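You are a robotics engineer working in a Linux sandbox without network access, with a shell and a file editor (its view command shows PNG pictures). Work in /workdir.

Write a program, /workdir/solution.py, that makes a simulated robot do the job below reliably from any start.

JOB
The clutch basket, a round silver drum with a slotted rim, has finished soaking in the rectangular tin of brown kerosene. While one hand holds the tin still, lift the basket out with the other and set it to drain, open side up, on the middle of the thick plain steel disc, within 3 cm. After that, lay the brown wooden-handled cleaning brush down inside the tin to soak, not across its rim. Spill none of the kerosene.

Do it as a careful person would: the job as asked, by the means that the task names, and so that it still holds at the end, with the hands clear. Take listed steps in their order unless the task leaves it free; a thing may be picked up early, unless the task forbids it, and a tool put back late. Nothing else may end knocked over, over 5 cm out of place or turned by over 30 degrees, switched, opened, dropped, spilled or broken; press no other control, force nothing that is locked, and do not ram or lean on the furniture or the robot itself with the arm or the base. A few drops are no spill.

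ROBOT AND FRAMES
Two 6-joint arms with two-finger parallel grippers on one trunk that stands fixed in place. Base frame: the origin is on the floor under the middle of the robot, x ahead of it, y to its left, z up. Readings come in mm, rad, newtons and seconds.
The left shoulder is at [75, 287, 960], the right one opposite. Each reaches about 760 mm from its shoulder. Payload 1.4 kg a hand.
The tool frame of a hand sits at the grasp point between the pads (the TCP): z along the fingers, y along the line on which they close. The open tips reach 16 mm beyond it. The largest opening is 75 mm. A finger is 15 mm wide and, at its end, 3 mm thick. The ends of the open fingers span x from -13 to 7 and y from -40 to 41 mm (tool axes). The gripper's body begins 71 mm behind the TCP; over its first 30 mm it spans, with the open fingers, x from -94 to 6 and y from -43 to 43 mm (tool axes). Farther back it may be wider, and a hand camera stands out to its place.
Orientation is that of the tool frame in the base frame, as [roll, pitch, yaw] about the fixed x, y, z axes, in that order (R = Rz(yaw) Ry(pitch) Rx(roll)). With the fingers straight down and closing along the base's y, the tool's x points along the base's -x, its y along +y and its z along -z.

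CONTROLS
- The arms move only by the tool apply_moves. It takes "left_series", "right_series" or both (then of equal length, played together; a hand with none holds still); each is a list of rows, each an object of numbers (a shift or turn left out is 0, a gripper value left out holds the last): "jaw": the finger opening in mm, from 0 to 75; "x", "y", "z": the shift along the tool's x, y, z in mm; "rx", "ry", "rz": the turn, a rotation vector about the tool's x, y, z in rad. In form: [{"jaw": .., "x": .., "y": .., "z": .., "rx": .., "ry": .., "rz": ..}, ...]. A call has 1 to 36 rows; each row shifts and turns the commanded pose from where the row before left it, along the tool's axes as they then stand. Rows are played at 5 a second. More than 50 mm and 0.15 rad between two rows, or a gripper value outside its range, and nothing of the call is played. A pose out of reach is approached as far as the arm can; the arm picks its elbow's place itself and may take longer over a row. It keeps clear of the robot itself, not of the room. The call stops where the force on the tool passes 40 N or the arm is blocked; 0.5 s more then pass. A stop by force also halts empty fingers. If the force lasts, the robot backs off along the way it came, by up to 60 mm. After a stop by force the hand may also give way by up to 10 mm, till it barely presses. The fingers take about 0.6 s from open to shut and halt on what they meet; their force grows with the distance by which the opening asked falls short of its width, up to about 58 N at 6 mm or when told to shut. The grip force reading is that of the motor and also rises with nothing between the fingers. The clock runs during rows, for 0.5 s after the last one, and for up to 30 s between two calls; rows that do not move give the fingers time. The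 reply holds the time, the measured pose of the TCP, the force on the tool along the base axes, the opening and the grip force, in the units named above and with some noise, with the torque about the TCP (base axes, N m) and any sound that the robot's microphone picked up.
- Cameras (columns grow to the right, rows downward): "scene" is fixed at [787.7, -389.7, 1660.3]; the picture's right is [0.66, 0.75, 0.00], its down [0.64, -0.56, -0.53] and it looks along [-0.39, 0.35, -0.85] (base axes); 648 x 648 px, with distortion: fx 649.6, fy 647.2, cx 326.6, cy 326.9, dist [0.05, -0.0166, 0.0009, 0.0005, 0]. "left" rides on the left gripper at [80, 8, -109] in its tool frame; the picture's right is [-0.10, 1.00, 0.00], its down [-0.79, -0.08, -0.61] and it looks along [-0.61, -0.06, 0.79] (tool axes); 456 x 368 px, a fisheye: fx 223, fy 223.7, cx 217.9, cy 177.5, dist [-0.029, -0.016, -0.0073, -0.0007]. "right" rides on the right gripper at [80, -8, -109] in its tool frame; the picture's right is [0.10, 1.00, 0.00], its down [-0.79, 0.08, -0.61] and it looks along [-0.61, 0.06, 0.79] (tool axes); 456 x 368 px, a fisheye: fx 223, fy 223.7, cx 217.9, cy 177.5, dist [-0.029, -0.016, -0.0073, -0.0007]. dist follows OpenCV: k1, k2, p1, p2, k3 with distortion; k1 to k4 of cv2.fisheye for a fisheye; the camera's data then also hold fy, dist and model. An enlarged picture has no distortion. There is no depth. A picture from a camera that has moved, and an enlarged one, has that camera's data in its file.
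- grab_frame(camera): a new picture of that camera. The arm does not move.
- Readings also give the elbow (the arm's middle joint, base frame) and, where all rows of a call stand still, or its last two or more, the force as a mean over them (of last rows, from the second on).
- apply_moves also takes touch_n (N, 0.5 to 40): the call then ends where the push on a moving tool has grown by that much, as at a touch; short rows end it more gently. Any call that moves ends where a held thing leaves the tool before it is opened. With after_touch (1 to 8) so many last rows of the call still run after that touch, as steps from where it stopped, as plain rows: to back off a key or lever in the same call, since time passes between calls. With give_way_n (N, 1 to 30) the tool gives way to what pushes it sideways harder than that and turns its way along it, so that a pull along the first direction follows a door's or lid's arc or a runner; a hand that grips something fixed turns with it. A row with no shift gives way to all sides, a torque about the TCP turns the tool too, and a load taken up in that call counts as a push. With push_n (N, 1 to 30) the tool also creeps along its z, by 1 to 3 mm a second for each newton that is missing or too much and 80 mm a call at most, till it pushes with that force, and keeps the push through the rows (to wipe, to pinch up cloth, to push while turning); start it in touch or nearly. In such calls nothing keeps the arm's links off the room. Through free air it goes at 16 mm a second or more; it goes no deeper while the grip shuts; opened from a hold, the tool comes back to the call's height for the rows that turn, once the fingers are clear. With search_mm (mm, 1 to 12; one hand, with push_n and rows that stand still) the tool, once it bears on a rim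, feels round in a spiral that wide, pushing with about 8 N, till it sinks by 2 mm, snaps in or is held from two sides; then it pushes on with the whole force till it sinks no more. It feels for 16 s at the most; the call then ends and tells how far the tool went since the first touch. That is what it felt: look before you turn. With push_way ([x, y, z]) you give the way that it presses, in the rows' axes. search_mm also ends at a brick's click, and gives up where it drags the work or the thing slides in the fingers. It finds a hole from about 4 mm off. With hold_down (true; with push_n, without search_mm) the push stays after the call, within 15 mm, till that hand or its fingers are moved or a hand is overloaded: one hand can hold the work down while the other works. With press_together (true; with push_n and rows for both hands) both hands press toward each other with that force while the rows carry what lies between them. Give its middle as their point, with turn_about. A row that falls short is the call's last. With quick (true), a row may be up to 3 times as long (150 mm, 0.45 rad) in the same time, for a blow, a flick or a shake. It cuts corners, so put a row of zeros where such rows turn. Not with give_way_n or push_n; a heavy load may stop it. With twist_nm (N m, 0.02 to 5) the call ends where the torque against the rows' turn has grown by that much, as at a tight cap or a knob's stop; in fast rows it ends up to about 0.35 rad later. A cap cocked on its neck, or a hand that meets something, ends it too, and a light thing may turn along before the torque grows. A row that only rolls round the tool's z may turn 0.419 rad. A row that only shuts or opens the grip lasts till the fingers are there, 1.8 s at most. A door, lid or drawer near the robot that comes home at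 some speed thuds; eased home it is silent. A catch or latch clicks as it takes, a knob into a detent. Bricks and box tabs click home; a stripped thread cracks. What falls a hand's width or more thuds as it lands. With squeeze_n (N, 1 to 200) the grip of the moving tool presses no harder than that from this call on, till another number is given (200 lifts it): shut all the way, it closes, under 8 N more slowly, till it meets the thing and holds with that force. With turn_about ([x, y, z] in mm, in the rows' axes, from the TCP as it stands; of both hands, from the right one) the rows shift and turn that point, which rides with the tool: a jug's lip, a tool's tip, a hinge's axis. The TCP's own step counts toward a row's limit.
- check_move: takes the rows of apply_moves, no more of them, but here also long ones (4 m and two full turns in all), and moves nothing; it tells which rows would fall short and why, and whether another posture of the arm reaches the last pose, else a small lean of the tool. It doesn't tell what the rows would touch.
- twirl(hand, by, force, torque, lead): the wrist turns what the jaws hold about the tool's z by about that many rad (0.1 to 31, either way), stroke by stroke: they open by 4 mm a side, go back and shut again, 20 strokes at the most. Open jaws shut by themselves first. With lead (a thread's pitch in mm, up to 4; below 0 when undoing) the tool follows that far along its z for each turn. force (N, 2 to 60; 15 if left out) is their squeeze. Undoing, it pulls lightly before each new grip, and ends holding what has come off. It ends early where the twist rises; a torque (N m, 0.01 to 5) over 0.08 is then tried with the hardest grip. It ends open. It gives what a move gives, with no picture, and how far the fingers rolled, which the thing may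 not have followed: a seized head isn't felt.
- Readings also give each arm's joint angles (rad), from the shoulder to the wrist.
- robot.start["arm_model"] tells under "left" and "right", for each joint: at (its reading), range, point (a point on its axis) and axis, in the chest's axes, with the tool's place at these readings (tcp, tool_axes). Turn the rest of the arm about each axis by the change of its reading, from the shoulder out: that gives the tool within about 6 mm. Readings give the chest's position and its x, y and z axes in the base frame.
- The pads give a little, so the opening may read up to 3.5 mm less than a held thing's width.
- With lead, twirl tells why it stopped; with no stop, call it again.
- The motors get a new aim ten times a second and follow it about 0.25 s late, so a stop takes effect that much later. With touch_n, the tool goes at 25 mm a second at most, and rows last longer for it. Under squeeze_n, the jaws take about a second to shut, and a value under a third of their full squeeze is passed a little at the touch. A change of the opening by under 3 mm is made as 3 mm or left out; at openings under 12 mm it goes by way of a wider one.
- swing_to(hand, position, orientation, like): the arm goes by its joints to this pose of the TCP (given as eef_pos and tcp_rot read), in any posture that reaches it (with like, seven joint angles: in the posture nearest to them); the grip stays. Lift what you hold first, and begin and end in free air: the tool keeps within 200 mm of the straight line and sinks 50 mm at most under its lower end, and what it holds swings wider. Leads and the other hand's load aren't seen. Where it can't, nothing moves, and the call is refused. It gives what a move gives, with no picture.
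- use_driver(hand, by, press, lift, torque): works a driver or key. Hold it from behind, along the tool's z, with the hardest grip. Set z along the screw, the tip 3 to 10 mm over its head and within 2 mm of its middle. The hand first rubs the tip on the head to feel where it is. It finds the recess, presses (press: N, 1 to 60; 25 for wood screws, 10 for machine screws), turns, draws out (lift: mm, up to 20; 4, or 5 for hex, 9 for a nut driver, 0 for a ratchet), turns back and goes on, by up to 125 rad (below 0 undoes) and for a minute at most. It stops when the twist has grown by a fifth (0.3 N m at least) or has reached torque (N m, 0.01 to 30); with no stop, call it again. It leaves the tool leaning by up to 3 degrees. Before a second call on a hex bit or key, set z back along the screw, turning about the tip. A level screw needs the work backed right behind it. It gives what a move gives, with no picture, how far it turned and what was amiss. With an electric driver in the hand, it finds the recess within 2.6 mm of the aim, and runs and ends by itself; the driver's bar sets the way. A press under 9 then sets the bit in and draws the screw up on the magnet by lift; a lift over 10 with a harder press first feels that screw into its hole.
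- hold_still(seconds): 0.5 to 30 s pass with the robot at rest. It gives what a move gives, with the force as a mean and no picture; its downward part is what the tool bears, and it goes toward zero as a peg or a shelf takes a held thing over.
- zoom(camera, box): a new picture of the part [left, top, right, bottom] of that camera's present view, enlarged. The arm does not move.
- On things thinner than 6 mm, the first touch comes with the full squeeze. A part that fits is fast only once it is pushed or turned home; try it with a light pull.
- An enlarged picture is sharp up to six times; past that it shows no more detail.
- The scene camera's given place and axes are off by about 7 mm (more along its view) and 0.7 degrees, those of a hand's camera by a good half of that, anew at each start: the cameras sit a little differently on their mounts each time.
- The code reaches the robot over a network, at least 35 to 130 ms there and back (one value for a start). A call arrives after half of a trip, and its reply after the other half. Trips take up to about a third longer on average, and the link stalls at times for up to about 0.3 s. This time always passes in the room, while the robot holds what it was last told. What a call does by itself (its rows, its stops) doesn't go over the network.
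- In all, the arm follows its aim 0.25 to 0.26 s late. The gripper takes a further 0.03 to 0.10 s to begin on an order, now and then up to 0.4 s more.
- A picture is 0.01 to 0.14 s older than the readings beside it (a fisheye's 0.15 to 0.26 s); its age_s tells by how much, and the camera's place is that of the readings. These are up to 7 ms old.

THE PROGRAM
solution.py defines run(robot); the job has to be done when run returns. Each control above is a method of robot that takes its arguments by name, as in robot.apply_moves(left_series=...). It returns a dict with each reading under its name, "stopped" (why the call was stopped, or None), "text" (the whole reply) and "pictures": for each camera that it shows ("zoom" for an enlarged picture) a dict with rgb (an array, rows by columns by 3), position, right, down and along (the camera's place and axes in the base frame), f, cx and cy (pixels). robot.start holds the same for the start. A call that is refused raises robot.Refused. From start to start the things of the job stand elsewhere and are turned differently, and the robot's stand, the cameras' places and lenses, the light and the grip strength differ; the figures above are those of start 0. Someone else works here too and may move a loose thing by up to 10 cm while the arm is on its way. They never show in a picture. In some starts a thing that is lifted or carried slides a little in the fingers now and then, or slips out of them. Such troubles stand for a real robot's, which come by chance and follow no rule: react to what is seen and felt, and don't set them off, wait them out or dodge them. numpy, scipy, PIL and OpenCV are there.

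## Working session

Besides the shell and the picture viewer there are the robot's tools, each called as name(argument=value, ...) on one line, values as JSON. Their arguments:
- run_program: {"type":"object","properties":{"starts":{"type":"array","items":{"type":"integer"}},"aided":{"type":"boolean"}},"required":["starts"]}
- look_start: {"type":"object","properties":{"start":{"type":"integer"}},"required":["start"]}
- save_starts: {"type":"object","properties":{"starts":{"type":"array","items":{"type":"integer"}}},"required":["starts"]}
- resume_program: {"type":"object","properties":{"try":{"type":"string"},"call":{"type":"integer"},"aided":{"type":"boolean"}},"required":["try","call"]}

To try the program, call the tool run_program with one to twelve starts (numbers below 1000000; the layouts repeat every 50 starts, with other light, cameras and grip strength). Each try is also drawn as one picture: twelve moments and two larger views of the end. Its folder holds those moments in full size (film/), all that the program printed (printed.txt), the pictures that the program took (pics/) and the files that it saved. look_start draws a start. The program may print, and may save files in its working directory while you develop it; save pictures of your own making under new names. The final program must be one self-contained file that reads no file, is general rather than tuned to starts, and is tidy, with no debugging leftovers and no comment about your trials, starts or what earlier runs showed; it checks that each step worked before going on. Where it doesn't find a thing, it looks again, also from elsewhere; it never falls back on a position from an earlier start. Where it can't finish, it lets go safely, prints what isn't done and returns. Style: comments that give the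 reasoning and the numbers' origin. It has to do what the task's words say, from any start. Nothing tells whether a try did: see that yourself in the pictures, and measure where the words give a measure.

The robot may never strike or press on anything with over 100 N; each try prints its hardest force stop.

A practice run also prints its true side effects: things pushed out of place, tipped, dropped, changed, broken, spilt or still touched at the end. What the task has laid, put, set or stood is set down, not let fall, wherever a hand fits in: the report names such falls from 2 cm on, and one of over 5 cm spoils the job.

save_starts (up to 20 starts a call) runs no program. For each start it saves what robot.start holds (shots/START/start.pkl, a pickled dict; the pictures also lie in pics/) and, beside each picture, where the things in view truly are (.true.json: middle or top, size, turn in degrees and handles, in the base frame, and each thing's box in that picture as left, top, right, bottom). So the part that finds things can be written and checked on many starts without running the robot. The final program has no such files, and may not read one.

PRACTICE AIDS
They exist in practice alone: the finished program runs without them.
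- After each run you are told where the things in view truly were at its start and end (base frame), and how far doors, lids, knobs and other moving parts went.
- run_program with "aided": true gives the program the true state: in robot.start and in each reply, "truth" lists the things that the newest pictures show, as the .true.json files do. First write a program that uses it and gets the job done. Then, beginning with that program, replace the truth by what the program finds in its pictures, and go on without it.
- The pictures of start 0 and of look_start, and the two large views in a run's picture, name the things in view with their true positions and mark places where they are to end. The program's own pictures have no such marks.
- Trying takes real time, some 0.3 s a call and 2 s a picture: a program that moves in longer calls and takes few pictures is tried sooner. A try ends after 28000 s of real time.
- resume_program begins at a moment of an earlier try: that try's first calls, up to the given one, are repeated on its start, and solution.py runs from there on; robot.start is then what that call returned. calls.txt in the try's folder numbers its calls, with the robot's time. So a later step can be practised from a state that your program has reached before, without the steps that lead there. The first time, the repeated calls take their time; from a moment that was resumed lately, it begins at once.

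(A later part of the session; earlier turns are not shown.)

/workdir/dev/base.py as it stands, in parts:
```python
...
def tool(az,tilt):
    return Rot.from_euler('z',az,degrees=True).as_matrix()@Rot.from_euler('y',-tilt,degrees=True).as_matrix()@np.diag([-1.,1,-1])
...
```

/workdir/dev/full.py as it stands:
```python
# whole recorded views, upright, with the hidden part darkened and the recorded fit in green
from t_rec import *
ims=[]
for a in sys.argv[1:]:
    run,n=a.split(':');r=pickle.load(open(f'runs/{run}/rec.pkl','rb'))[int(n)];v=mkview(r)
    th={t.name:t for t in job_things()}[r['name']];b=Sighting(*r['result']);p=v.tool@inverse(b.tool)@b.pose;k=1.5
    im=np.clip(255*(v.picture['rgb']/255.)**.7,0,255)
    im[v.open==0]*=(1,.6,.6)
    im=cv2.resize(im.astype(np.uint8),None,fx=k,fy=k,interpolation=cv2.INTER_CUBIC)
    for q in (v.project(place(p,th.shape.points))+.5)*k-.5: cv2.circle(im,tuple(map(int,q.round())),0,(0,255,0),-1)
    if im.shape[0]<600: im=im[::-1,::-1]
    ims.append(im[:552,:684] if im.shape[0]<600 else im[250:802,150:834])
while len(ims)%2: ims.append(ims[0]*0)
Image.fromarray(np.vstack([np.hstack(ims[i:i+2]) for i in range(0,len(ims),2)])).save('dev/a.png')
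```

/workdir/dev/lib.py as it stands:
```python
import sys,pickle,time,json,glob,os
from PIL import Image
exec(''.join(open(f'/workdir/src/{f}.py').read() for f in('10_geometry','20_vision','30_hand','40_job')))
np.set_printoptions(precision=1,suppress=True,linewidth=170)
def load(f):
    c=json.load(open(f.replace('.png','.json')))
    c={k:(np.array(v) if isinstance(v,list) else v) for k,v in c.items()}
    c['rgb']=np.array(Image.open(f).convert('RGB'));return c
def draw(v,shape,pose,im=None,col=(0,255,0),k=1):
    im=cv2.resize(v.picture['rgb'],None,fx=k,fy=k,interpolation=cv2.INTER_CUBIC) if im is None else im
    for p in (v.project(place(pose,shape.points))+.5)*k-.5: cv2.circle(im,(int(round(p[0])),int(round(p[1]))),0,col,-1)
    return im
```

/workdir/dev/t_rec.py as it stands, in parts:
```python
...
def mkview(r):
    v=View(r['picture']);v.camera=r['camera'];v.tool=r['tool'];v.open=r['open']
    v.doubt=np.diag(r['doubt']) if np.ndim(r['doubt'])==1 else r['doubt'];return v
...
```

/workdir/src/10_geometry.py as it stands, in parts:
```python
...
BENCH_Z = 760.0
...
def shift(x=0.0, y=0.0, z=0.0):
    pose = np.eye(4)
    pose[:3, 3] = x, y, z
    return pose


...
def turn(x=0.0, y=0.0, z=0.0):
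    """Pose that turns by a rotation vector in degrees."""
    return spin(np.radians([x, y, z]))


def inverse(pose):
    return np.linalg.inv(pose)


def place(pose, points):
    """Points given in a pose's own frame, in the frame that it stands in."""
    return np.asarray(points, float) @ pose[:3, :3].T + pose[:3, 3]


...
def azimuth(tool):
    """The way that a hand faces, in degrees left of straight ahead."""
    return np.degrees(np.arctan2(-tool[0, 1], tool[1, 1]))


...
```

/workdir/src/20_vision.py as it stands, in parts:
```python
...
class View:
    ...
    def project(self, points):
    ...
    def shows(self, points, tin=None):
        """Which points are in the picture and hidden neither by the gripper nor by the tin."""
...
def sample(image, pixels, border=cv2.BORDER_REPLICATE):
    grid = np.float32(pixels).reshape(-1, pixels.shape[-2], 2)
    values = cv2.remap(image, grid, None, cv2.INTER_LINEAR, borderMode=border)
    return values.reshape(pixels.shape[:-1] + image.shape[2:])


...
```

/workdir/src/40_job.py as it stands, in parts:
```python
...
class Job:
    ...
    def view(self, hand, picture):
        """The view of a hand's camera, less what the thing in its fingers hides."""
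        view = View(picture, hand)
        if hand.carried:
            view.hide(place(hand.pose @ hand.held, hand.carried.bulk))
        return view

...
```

View /workdir/dev/a.png

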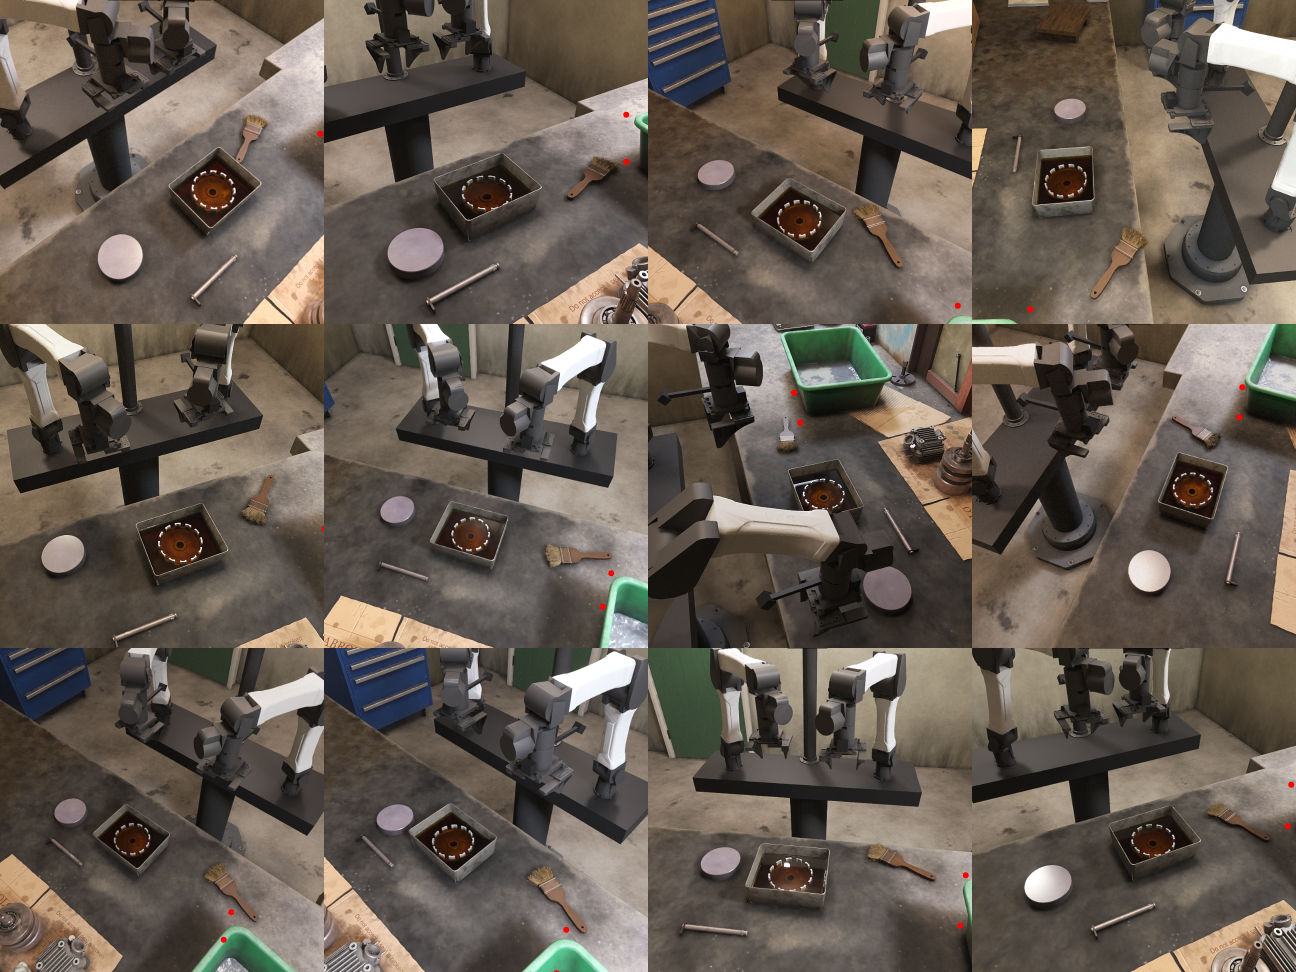

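```bash
cd /workdir; cat > dev/x.py <<'E'
from t_rec import *
def tub_cells(view,thr=.2,zs=(20,70,120)):
    cells=np.stack(np.meshgrid(np.arange(350,850,10.),np.arange(200,750,10.),BENCH_Z+np.array(zs),indexing='ij'),-1).reshape(-1,len(zs),3)
    red,green,blue=np.moveaxis(sample(view.colour,view.project(cells)),-1,0)
    shown=view.shows(cells)
    return cells[((green-np.maximum(red,blue)>thr)&shown).all(1),0,:2]
if __name__=='__main__':
  ims=[]
  for d in sorted(glob.glob('runs/02[3456]_*')):
    R=pickle.load(open(d+'/rec.pkl','rb'));tin=np.array(R[0]['truth']['tin']['centre'][:2])
    tub=shift(*tin+(253,649))@turn(z=-95);out=[]
    for n,r in enumerate(R):
        if r['kind']=='spot' and r['name']=='brush' and r['picture']['rgb'].shape[0]<600:
            v=mkview(r);c=tub_cells(v);rel=v.tool[:2,3]-tin
            near=np.hypot(*(rel-(60,430)))
            if len(c):
                o=np.abs(place(inverse(tub),np.c_[c,0*c[:,0]])[:,:2])-(247.5,184);outside=(np.linalg.norm(np.maximum(o,0),axis=1)+np.minimum(o.max(1),0)).max()
                cor=np.linalg.norm(c-tin-(60,430),axis=1).min()
            else: outside=cor=np.nan
            if near<190 or outside>25: out.append(f"#{n} d{near:.0f} az{azimuth(v.tool):.0f} z{v.tool[2,3]:.0f} n{len(c)} out{outside:.0f} cor{cor:.0f}")
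    if out: print(d[5:],' | '.join(out[:4]))
E
python3 dev/x.py; python3 dev/full.py 026_start113:24 026_start113:25 
```

```text
023_start1 #23 d150 az-46 z899 n0 outnan cornan | #24 d183 az-44 z859 n0 outnan cornan | #25 d185 az-45 z899 n0 outnan cornan | #26 d160 az-43 z900 n0 outnan cornan
023_start10 #99 d181 az44 z824 n0 outnan cornan
023_start12 #20 d190 az95 z943 n121 out-79 cor127
023_start13 #18 d68 az77 z901 n7 out-152 cor228 | #19 d102 az74 z901 n2 out-161 cor244 | #20 d73 az74 z838 n0 outnan cornan | #22 d169 az111 z900 n71 out-92 cor135
023_start18 #15 d180 az-76 z902 n120 out68 cor100 | #16 d150 az-76 z899 n117 out78 cor110 | #17 d108 az-76 z851 n2 out-1 cor212
023_start28 #19 d170 az47 z900 n0 outnan cornan | #20 d134 az45 z848 n0 outnan cornan | #22 d161 az96 z901 n82 out-116 cor191 | #23 d153 az-86 z901 n0 outnan cornan
023_start34 #15 d174 az-25 z902 n71 out-84 cor139 | #16 d172 az-25 z815 n0 outnan cornan | #19 d190 az-70 z901 n0 outnan cornan
023_start39 #15 d139 az19 z899 n35 out-128 cor191 | #16 d112 az18 z823 n1 out-176 cor290 | #18 d170 az110 z903 n88 out-89 cor158 | #19 d170 az-70 z899 n5 out-8 cor140
024_start10 #28 d178 az44 z823 n0 outnan cornan | #29 d169 az42 z897 n18 out-123 cor164 | #31 d161 az43 z825 n0 outnan cornan
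024_start56 #19 d183 az-49 z831 n37 out-45 cor187 | #20 d188 az-49 z898 n91 out-40 cor117
024_start57 #15 d135 az-71 z902 n96 out40 cor100 | #16 d134 az-71 z829 n0 outnan cornan
024_start58 #20 d174 az-18 z899 n59 out-94 cor157 | #21 d176 az-20 z900 n55 out-84 cor144 | #22 d163 az-20 z841 n7 out-140 cor228
024_start61 #21 d189 az-2 z826 n11 out-107 cor269 | #23 d173 az110 z899 n154 out-66 cor128 | #24 d157 az-70 z901 n0 outnan cornan | #25 d137 az-70 z900 n0 outnan cornan
024_start64 #18 d175 az111 z900 n138 out-101 cor149 | #19 d174 az-70 z901 n7 out-16 cor140 | #20 d172 az-69 z841 n0 outnan cornan
024_start66 #19 d188 az-70 z901 n0 outnan cornan
025_start70 #19 d183 az109 z896 n102 out-120 cor170 | #20 d166 az-71 z900 n4 out-11 cor112 | #21 d169 az-70 z849 n0 outnan cornan
025_start73 #19 d161 az-30 z901 n151 out-61 cor108 | #20 d165 az-29 z831 n0 outnan cornan
025_start74 #23 d148 az-91 z899 n0 outnan cornan | #24 d135 az-90 z902 n0 outnan cornan | #25 d134 az-89 z816 n0 outnan cornan
025_start76 #15 d180 az-93 z900 n0 outnan cornan
025_start77 #23 d171 az110 z901 n177 out-63 cor139 | #24 d146 az-70 z902 n0 outnan cornan | #25 d174 az-70 z828 n0 outnan cornan
025_start81 #21 d182 az95 z901 n81 out-109 cor200 | #22 d136 az-86 z899 n0 outnan cornan | #23 d172 az-85 z829 n0 outnan cornan
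026_start101 #20 d129 az-46 z896 n0 outnan cornan | #21 d148 az-44 z898 n0 outnan cornan | #22 d179 az-43 z859 n0 outnan cornan
026_start113 #24 d99 az79 z900 n29 out-95 cor166 | #25 d104 az73 z899 n0 outnan cornan | #26 d104 az73 z899 n0 outnan cornan | #27 d104 az74 z901 n0 outnan cornan
026_start134 #15 d176 az-24 z900 n94 out-74 cor139 | #16 d176 az-25 z816 n0 outnan cornan | #19 d189 az-70 z899 n0 outnan cornan
026_start136 #17 d166 az-1 z817 n19 out-150 cor228
026_start137 #15 d184 az-90 z900 n0 outnan cornan | #16 d162 az-89 z842 n0 outnan cornan
026_start139 #20 d127 az19 z898 n38 out-90 cor150 | #21 d133 az18 z900 n42 out-155 cor226 | #22 d113 az18 z834 n11 out-157 cor269 | #24 d166 az109 z900 n67 out-125 cor197
```

View /workdir/dev/a.png

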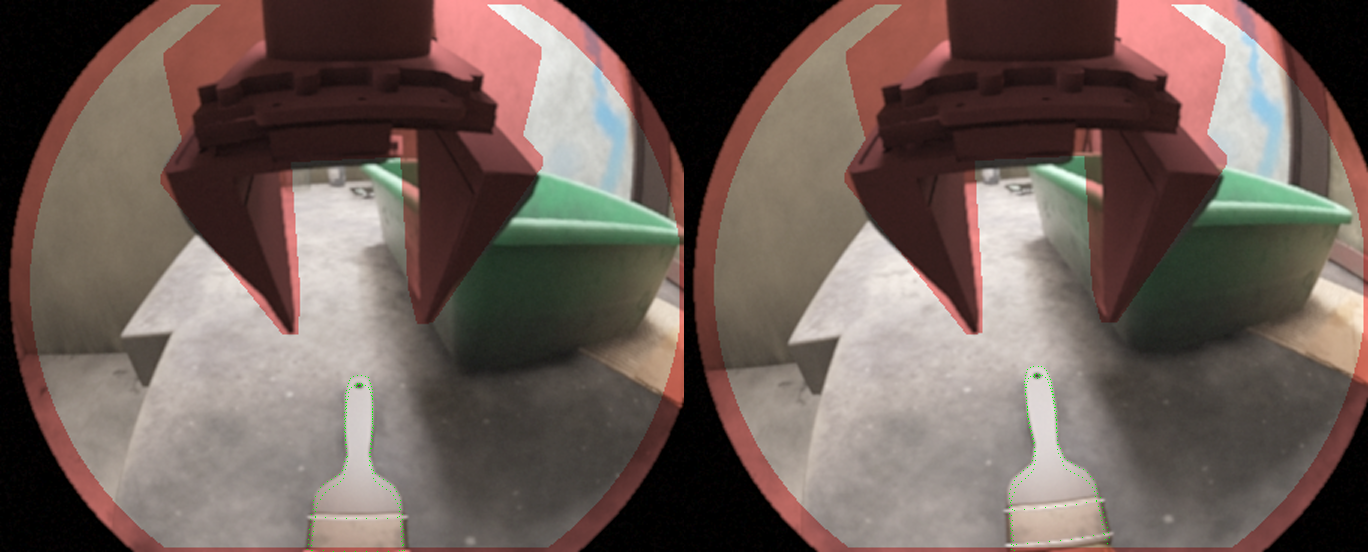

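```bash
cd /workdir && wc -l src/*.py && cat src/10_geometry.py && cat src/30_hand.py
```

```text
  167 src/10_geometry.py
  406 src/20_vision.py
  310 src/30_hand.py
  537 src/40_job.py
 1420 total
"""Drain the clutch basket on the steel disc, then lay the cleaning brush in the kerosene tin.

The left hand pinches the tin's wall while the right hand lifts the basket by one tab of its
rim and stands it on the disc. Then the left hand takes the brush by its handle and slips it
into the tin along a diagonal, by way of the bench if it first has to be grasped another way.

The things are found by fitting their edges to pictures: roughly with the scene camera, then
from close by with the camera of the hand that goes there. The same fit shows how far that
hand truly is from its readings. Heights are felt by touch. Each step ends with a look at its
result, and is repeated from how things then lie if that is not as asked.

Lengths are in mm. Joint angles and rotation vectors are in rad, all other angles in degrees.
"""
import contextlib
import functools
import itertools
from collections import namedtuple

import cv2
import numpy as np
from scipy.linalg import block_diag
from scipy.spatial.transform import Rotation

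# Sizes of the things, measured on enlarged pictures. A thing's pose is a 4 x 4 matrix in the
# base frame, with its origin in the middle of its top.
BENCH_Z = 760.0
TIN_HALF = np.array([84.2, 104.0])      # to the middle of the rolled rim; the long side is y
TIN_HEIGHT = 75.0
TIN_FLOOR = 4.0                         # inner floor above the bench
KEROSENE_DEPTH = 39.0                   # with the basket in it
KEROSENE_DROP = 6.0                     # when the basket is taken out
BASKET_HEIGHT = 43.0
BASKET_RADIUS = 67.0                    # of the gear ring at its foot
TAB_RADII = (58.3, 63.0)                # the slotted rim: twelve tabs, 17 degrees wide
TAB_ANGLES = np.arange(15, 360, 30)
TAB_HEIGHT = 24.0                       # above the basket's floor
DISC_RADIUS = 59.0
DISC_HEIGHT = 26.0
BRUSH_HEIGHT = 12.5                     # of the handle's top, lying on the bench
HANDLE_THICKNESS = 11.0
# Half-width along the handle up to the ferrule, and along the ferrule; x points to the bristles.
HANDLE_PROFILE = np.array([[-86, 0], [-86, 3.9], [-81.5, 8.5], [-65.7, 10.8], [-32.8, 10.7],
                           [-1.4, 7.7], [13.9, 10.6], [24.9, 22.5], [34.9, 26.6], [45.4, 26.3]])
FERRULE_PROFILE = np.array([[46, 27], [79, 27]])
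# With the splayed bristles, as far out as they are stiff enough to catch on a wall.
BRUSH_OUTLINE = np.array([(x, side * y, 0) for side in (-1, 1)
                          for x, y in (*HANDLE_PROFILE, (118, 37))])

CAMERA = (80, 0, -109)                  # a hand's camera in its tool frame, as given
WORK_AREA = ((280, 800), (-600, 600))   # x and y of the part of the bench that the arms reach
CLEAR_Z = 900.0                         # a basket held at this height passes 25 mm over the tin


class Trouble(Exception):
    """A step cannot be finished."""


class OutOfReach(Trouble):
    """None of the planned poses can be reached."""


# ---------------------------------------------------------------------------------- poses

def shift(x=0.0, y=0.0, z=0.0):
    pose = np.eye(4)
    pose[:3, 3] = x, y, z
    return pose


def spin(vector):
    """Pose that turns by a rotation vector (rad)."""
    pose = np.eye(4)
    pose[:3, :3] = cv2.Rodrigues(np.asarray(vector, float))[0]
    return pose


def turn(x=0.0, y=0.0, z=0.0):
    """Pose that turns by a rotation vector in degrees."""
    return spin(np.radians([x, y, z]))


def inverse(pose):
    return np.linalg.inv(pose)


def place(pose, points):
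    """Points given in a pose's own frame, in the frame that it stands in."""
    return np.asarray(points, float) @ pose[:3, :3].T + pose[:3, 3]


def nudge(pose, step, pivot):
    """The pose turned by step[3:] about the pivot and shifted by step[:3], in base axes."""
    return shift(*(pivot + step[:3])) @ spin(step[3:]) @ shift(*-pivot) @ pose


def difference(a, b):
    """Shift (mm) and turn (rad) in base axes that take pose a to pose b."""
    return np.r_[b[:3, 3] - a[:3, 3], Rotation.from_matrix(b[:3, :3] @ a[:3, :3].T).as_rotvec()]


def between(a, b, part):
    return nudge(a, difference(a, b) * part, a[:3, 3])


def apart(a, b):
    """Level distance between two poses."""
    return np.linalg.norm(a[:2, 3] - b[:2, 3])


def heading(pose):
    return np.degrees(np.arctan2(pose[1, 0], pose[0, 0]))


def angle(a, b):
    """Degrees by which two poses are turned against each other."""
    return np.degrees(np.linalg.norm(difference(a, b)[3:]))


def raised(pose, height):
    return shift(z=height) @ pose


def around(pose, reach):
    """The square area round a pose, as ranges of x and y."""
    return [(middle - reach, middle + reach) for middle in pose[:2, 3]]


def overlap(area, other):
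    return all(low < top and bottom < high for (low, high), (bottom, top) in zip(area, other))


def pointing(tilt):
    """Tool axes with upright pads closing along y, the fingers tilted from down toward x."""
    return turn(y=180 - tilt)


def azimuth(tool):
    """The way that a hand faces, in degrees left of straight ahead."""
    return np.degrees(np.arctan2(-tool[0, 1], tool[1, 1]))


def lean(pose):
    """Degrees by which a thing's z axis, or a hand's fingers, are off the vertical."""
    return np.degrees(np.arccos(min(abs(pose[2, 2]), 1)))


def levelled(pose):
    """A thing's pose set upright by the smallest turn."""
    axis = np.cross(pose[:3, 2], (0, 0, 1))
    upright = axis / (np.linalg.norm(axis) + 1e-9) * np.radians(lean(pose))
    return nudge(pose, np.r_[0, 0, 0, upright], pose[:3, 3])


def beside_tin(tin, points):
    """Level distance of points from the tin's wall (below 0 inside), and height over its rim."""
    local = place(inverse(tin), points)
    over = np.abs(local[..., :2]) - TIN_HALF
    return np.linalg.norm(np.maximum(over, 0), axis=-1) + np.minimum(over.max(-1), 0), local[..., 2]


def tin_gap(tin, points, side=0):
    """Distance of points from the tin's walls.

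    With a side (1 outside, -1 inside), a point on the other side counts by its height alone.
    """
    level, height = beside_tin(tin, points)
    return np.where(level * side < 0, height, np.hypot(level, np.maximum(height, 0)))

# ----------------------------------------------------------------------------------- arms

class Hand:
    """One arm with its gripper and camera. Poses going in and out are true poses.

    The motors' readings are some mm and degrees off; the camera measures that error (see
    correct), and the hand takes it into account. The soft joints trail their command by their
    friction and their load, so each joint is commanded that far ahead.
    """

    JOINTS = [0, 1, 3, 4, 5, 6]             # the third of the seven readings is not a joint
    # About 80 % of how far each joint trails in free motion: falling short is mended by one
    # more step the same way, while overshooting means crossing the whole dead band again.
    FRICTION = np.radians([0.15, 0.6, 0.35, 0.35, 0.28, 0.28])
    MOST_LOAD = 0.14                        # rad; about twice what the basket weighs the wrist down
    FIRST_DOUBT = spread(7, 8, 4, 3)        # the readings are off by up to 20 mm and 8 degrees
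    # rad: the elbow at full stretch, and the bends that leave 4 and 25 mm of reach in hand.
    ELBOW_STRETCHED, ELBOW_TIGHT, ELBOW_EASY = 0.27, 0.45, 0.85

    def __init__(self, robot, name):
        self.robot, self.name = robot, name
        self.side = 1 if name == "left" else -1
        start, model = robot.start, robot.start["arm_model"][name]
        chest = shift(*start["chest position"])
        chest[:3, :3] = np.transpose(start["chest axes"])
        self.model_angles = np.array(model["at"])[self.JOINTS]
        self.limits = np.array(model["range"])[self.JOINTS].T + [[0.01], [-0.01]]
        self.limits[0, 2] = self.ELBOW_STRETCHED
        self.pivots = place(chest, model["point"])[self.JOINTS]
        self.axes = (np.array(model["axis"]) @ chest[:3, :3].T)[self.JOINTS]
        tool = shift(*model["tcp"])
        tool[:3, :3] = Rotation.from_matrix(np.transpose(model["tool_axes"])).as_matrix()
        self.model_tool = chest @ tool
        self.offset = np.zeros(3)           # true minus read position, base axes
        self.twist = np.zeros(3)            # the same for the orientation, by wrist joint
        self.doubt = self.FIRST_DOUBT       # how far the true pose may still be off
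        self.load = np.zeros(6)             # how far gravity holds each joint off its command
        self.idle_load = self.load          # the same with empty fingers
        self.shut = False
        self.carried = None                 # the thing in the fingers
        self.held = np.eye(4)               # its pose in the tool frame
        self.way_back = []                  # poses that lead back to where it was taken from
        self.take_readings(start)
        self.command = self.read

    def take_readings(self, reply):
        self.read = shift(*reply[self.name + "_eef_pos"])
        self.read[:3, :3] = Rotation.from_euler("xyz", reply[self.name + "_tcp_rot"]).as_matrix()
        self.opening = reply[self.name + "_opening"]
        seed = np.array(reply[self.name + "_joint angles"])[self.JOINTS]
        self.angles = self.solve(self.read, seed)[0]

    def wrist_axes(self, pose):
        """The wrist turns across the arm's plane, along the fingers, and square to both."""
        across = np.cross((0, 0, 1), pose[:3, 3] - self.pivots[0])
        across /= np.linalg.norm(across)
        return np.c_[across, pose[:3, 2], np.cross(across, pose[:3, 2])]

    def error(self, read):
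        return np.r_[self.offset, self.wrist_axes(read) @ self.twist]

    @property
    def pose(self):
        return nudge(self.read, self.error(self.read), self.read[:3, 3])

    def correct(self, true_pose):
        error = difference(self.read, true_pose)
        self.offset, self.twist = error[:3], np.linalg.solve(self.wrist_axes(self.read), error[3:])
        self.doubt = spread(2, 4, 1, 1)     # what a change of posture or load adds again

    def as_read(self, pose):
        roughly = nudge(pose, -self.error(pose), pose[:3, 3])
        return nudge(pose, -self.error(roughly), pose[:3, 3])

    def forward(self, angles):
        """Tool pose at these joint angles, and its Jacobian."""
        link, pivots, axes = np.eye(4), [], []
        for pivot, axis, angle in zip(self.pivots, self.axes, angles - self.model_angles):
            pivots.append(place(link, pivot))
            axes.append(link[:3, :3] @ axis)
            joint = spin(axis * angle)
            joint[:3, 3] = pivot - joint[:3, :3] @ pivot
            link = link @ joint
        tool = link @ self.model_tool
        return tool, np.c_[np.cross(axes, tool[:3, 3] - pivots), axes].T

    def solve(self, pose, angles):
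        """Joint angles for a pose as read, by damped least squares, and the mm they miss it by."""
        weights = np.array([1, 1, 1, 200, 200, 200.0])      # a turn counts at the hand's length
        for _ in range(25):
            tool, jacobian = self.forward(angles)
            error = difference(tool, pose) * weights
            if np.linalg.norm(error) < 0.1:
                break
            jacobian = jacobian * weights[:, None]
            step = np.linalg.solve(jacobian.T @ jacobian + 20 * np.eye(6), jacobian.T @ error)
            angles = np.clip(angles + step / max(1, np.abs(step).max() / 0.5), *self.limits)
        return angles, np.linalg.norm(error)

    def ease(self, pose):
        """1 for a pose that leaves room for corrections, falling to 0 as the arm is stretched.

        It is 0, too, where a joint is within 5 degrees of its stop.
        """
        angles, short = self.solve(self.as_read(pose), self.model_angles)
        spare = min((angles - self.limits[0]).min(), (self.limits[1] - angles).min())
        if short > 1 or spare < np.radians(5):
            return 0.0
        return np.interp(angles[2], (self.ELBOW_TIGHT, self.ELBOW_EASY), (0, 1))

    def over(self, pose, height=None):
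        """A pose raised, by default clear of all things, and drawn back if the arm is too short."""
        height = max(0.0, CLEAR_Z - pose[2, 3]) if height is None else height
        most = 0.4 * (pose[2, 3] + height - BENCH_Z)        # less where things are near
        return max((shift(-back, 0, height) @ pose for back in np.linspace(0, most, 5)),
                   key=lambda above: min(self.ease(above), 0.6))

    def viewpoints(self, pose):
        """Poses from which to look at the place of a grasp or a placing, on the way down to it.

        What is carried hides the place when it is any nearer. An empty hand first stays 45 mm
        short, so that the near side of the thing is in the picture. It looks again lower down,
        with its camera still 55 mm above the tin's rim, so that it sees in.
        """
        clear = CLEAR_Z - pose[2, 3]
        if self.carried:
            return [self.over(pose, max(55.0, clear))]
        low = max(40.0, BENCH_Z + TIN_HEIGHT + 55 - place(pose, CAMERA)[2])
        high = [self.over(shift(*-short * radial(azimuth(pose))) @ pose, max(low + 40, clear))
                for short in (45, 0)]
        return [max(high, key=lambda above: min(self.ease(above), 0.3)), self.over(pose, low)]

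    def play(self, rows, **options):
        try:
            reply = self.robot.apply_moves(**{self.name + "_series": rows}, **options)
        except self.robot.Refused as refusal:
            raise Trouble(f"a move of the {self.name} hand was refused: {refusal}")
        self.take_readings(reply)
        stop = reply["stopped"] or "out of reach" in reply["text"] and "out of reach"
        if stop:
            self.command = self.read        # either makes the measured pose the commanded one
            raise Trouble(f"the {self.name} hand stopped short: {stop}")

    def drive(self, goal, speed):
        """Take the command to a goal along a straight line, easing in and out."""
        start, way = self.command, difference(self.command, goal)
        # Five rows a second; easing makes the middle rows 1.5 times the mean, hence 0.095 rad
        # to stay under the limit of 0.15.
        count = int(max(np.linalg.norm(way[:3]) * 5 / speed, np.linalg.norm(way[3:]) / 0.095)) + 1
        parts = np.arange(count + 1) / count
        poses = [between(start, goal, part) for part in parts ** 2 * (3 - 2 * parts)]
        rows = []
        for a, b in zip(poses, poses[1:]):
            step = difference(a, b).reshape(2, 3) @ a[:3, :3]
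            rows.append(dict(zip(("x", "y", "z", "rx", "ry", "rz"), map(float, step.ravel()))))
        rows.append({"x": 0.0})             # a still row lets the arm catch up before it is read
        for first in range(0, len(rows), 36):
            self.play(rows[first:first + 36])
        self.command = goal
        if self.carried and not self.grips():
            raise Trouble(f"the {self.carried.name} has left the fingers")

    def step_to(self, pose, speed):
        """One move with each joint commanded ahead; returns how far the joints then trail."""
        goal, near = self.as_read(pose), self.angles
        for part in (0.25, 0.5, 0.75):
            near = self.solve(between(self.read, goal, part), near)[0]
        angles, short = self.solve(goal, near)
        if short > 10:
            raise OutOfReach(f"the {self.name} hand does not reach that far")
        way = np.clip((angles - near) / np.radians(0.03), -1, 1)
        aim = np.clip(angles + self.load + way * self.FRICTION, *self.limits)
        self.drive(self.forward(aim)[0], speed)
        return aim - self.angles

    def learn(self, lag):
        """In free air, what friction does not explain of a lag is load."""
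        load = np.clip(self.load, lag - self.FRICTION, lag + self.FRICTION)
        self.load = np.clip(load, -self.MOST_LOAD, self.MOST_LOAD)

    def miss(self, pose):
        """Distance from a pose in mm; a turn counts as far as it moves the gripper's body."""
        return np.linalg.norm(difference(self.pose, pose) * [1, 1, 1, 100, 100, 100])

    def move(self, pose, speed=120, within=np.inf):
        """Go to a pose in free air, stepping again while it is missed by over `within` mm."""
        for _ in range(4):
            self.learn(self.step_to(pose, speed))
            if self.miss(pose) < within:
                return
        if self.miss(pose) > 12:
            raise Trouble(f"the {self.name} hand does not get to where it is sent")

    def travel(self, pose, within=3):
        """Go up, across above everything on the bench, and down to a pose."""
        if apart(self.pose, pose) > 15 or angle(self.pose, pose) > 8:
            if self.pose[2, 3] < CLEAR_Z - 8:
                self.move(self.over(self.pose), within=8)
            swing = azimuth(pose) - azimuth(self.pose)
            if abs(swing) > 120:
                # The short way round might lead backward, through the wrist's stop.
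                halfway = between(self.pose, self.over(pose), 0.5)
                halfway[:3, :3] = (turn(z=swing / 2) @ self.pose)[:3, :3]
                self.move(halfway)
            if pose[2, 3] < CLEAR_Z:
                self.move(self.over(pose))
        self.move(pose, within=within)
        if not self.carried:
            self.idle_load = self.load      # taken here, where the fingers rub on nothing

    def lower(self, pose):
        """Go down to a pose among things, in short steps, and stop if something is in the way.

        The arm gives about 0.4 N for each mm that it is held back: one step is 10 N at most.
        A second step to the same pose makes up for friction, but not for an obstacle.
        """
        def held_back():
            return self.miss(raised(goal, min(self.pose[2, 3] - goal[2, 3], 0)))
        start = self.pose
        count = int(self.miss(pose) / 25) + 1
        for part in np.arange(1, count + 1) / count:
            goal, load = between(start, pose, part), self.load
            self.learn(self.step_to(goal, 60))
            if 9 < held_back() < 15:
                self.learn(self.step_to(goal, 60))
            if held_back() > 9:
                self.load = load
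                raise Trouble(f"something is in the way of the {self.name} hand")
        if self.miss(pose) > 3:
            self.move(pose, 60, within=3)

    def touch_down(self, pose):
        """Go on down past a pose till something bears the hand; returns its height over the pose.

        The force reading is blurred by friction, but a soft arm that stays behind its aim
        by 5 mm is touching, and with only some 2 N.
        """
        for below in np.arange(pose[2, 3] - self.pose[2, 3] + 8, 21, 4):
            self.step_to(raised(pose, -below), 40)
            height = self.pose[2, 3] - pose[2, 3]
            if height + below > 5:
                return height
        raise Trouble(f"the {self.name} hand feels nothing under it")

    def jaws(self, opening, **options):
        self.play([{"jaw": float(opening)}, {"x": 0.0}], **options)

    def grips(self):
        """Shut on nothing the opening reads about 0; the thinnest thing held reads 3 mm."""
        return self.opening > 1.5

    def grip(self, force, widest):
        self.shut = True
        self.jaws(0, squeeze_n=force)
        if not self.grips() or self.opening > widest:
            raise Trouble(f"the {self.name} hand's grip missed (opening {self.opening:.0f} mm)")

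    def release(self, opening):
        """Open. The lead for a load comes off first, or the freed hand would spring up."""
        if self.carried:
            self.carried, self.held, self.load = None, np.eye(4), self.idle_load
            self.step_to(self.pose, 40)
        self.jaws(opening)
        self.shut = False


@functools.lru_cache
def hand_spheres(opening):
    """The hand as spheres (x, y, z, radius) in the tool frame, for planning round the tin.

    The fingers are wedges: 3 mm thick at the tip and, as the hand camera shows them, 25 mm
    at the root. The camera is a 30 mm cube on a rod from the wrist.
    """
    spheres = []
    for z, back, thickness in ((14, -13, 3), (-5, -20, 6), (-25, -35, 11), (-46, -55, 18),
                               (-67, -75, 25)):
        for x, y in itertools.product(np.linspace(back, 6, 4), (-1, 1)):
            spheres.append((x, y * (opening / 2 + thickness), z, 0))
    for x, y, z in itertools.product((-94, -44, 6), (-43, -20, 0, 20, 43), (-71, -86, -101)):
        spheres.append((x, y, z, 0))
    spheres += [(-44, 0, z, 36) for z in (-130, -170, -210)]
    spheres += [(x, 0, -109 - (80 - x) / 3, 8) for x in (0, 20, 40, 60)] + [(*CAMERA, 26)]
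    return np.array(spheres, float)


def room_round(tool, opening, tin):
    """Least gap to the tin's walls as the hand comes straight down to a pose.

    All but the fingers must also stay above the bench and out of the kerosene.
    """
    spheres = hand_spheres(opening)
    middles, radii = place(tool, spheres[:, :3]), spheres[:, 3]
    fingers = spheres[:, 2] > -70
    side = fingers * np.sign(beside_tin(tin, tool[:3, 3])[0])       # both on the TCP's side
    to_walls = np.min([tin_gap(tin, middles + (0, 0, up), side) - radii for up in (0, 20, 40, 60)])
    ground = BENCH_Z + KEROSENE_DEPTH * (beside_tin(tin, middles)[0] < 0)
    return min(to_walls, (middles[:, 2] - radii - ground)[~fingers].min())


def room_between(tool, other_tool):
    """Least gap between two hands."""
    spheres = hand_spheres(30)
    gaps = place(tool, spheres[:, :3])[:, None] - place(other_tool, spheres[:, :3])
    return (np.linalg.norm(gaps, axis=2) - spheres[:, 3] - spheres[:, 3, None]).min()


def standing(tilt):
    """A tilted tool above the origin, with the lowest edge of its fingertips at height 0."""
    return raised(pointing(tilt), -place(pointing(tilt), [(-13, 0, 16), (7, 0, 16)])[:, 2].min())
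```

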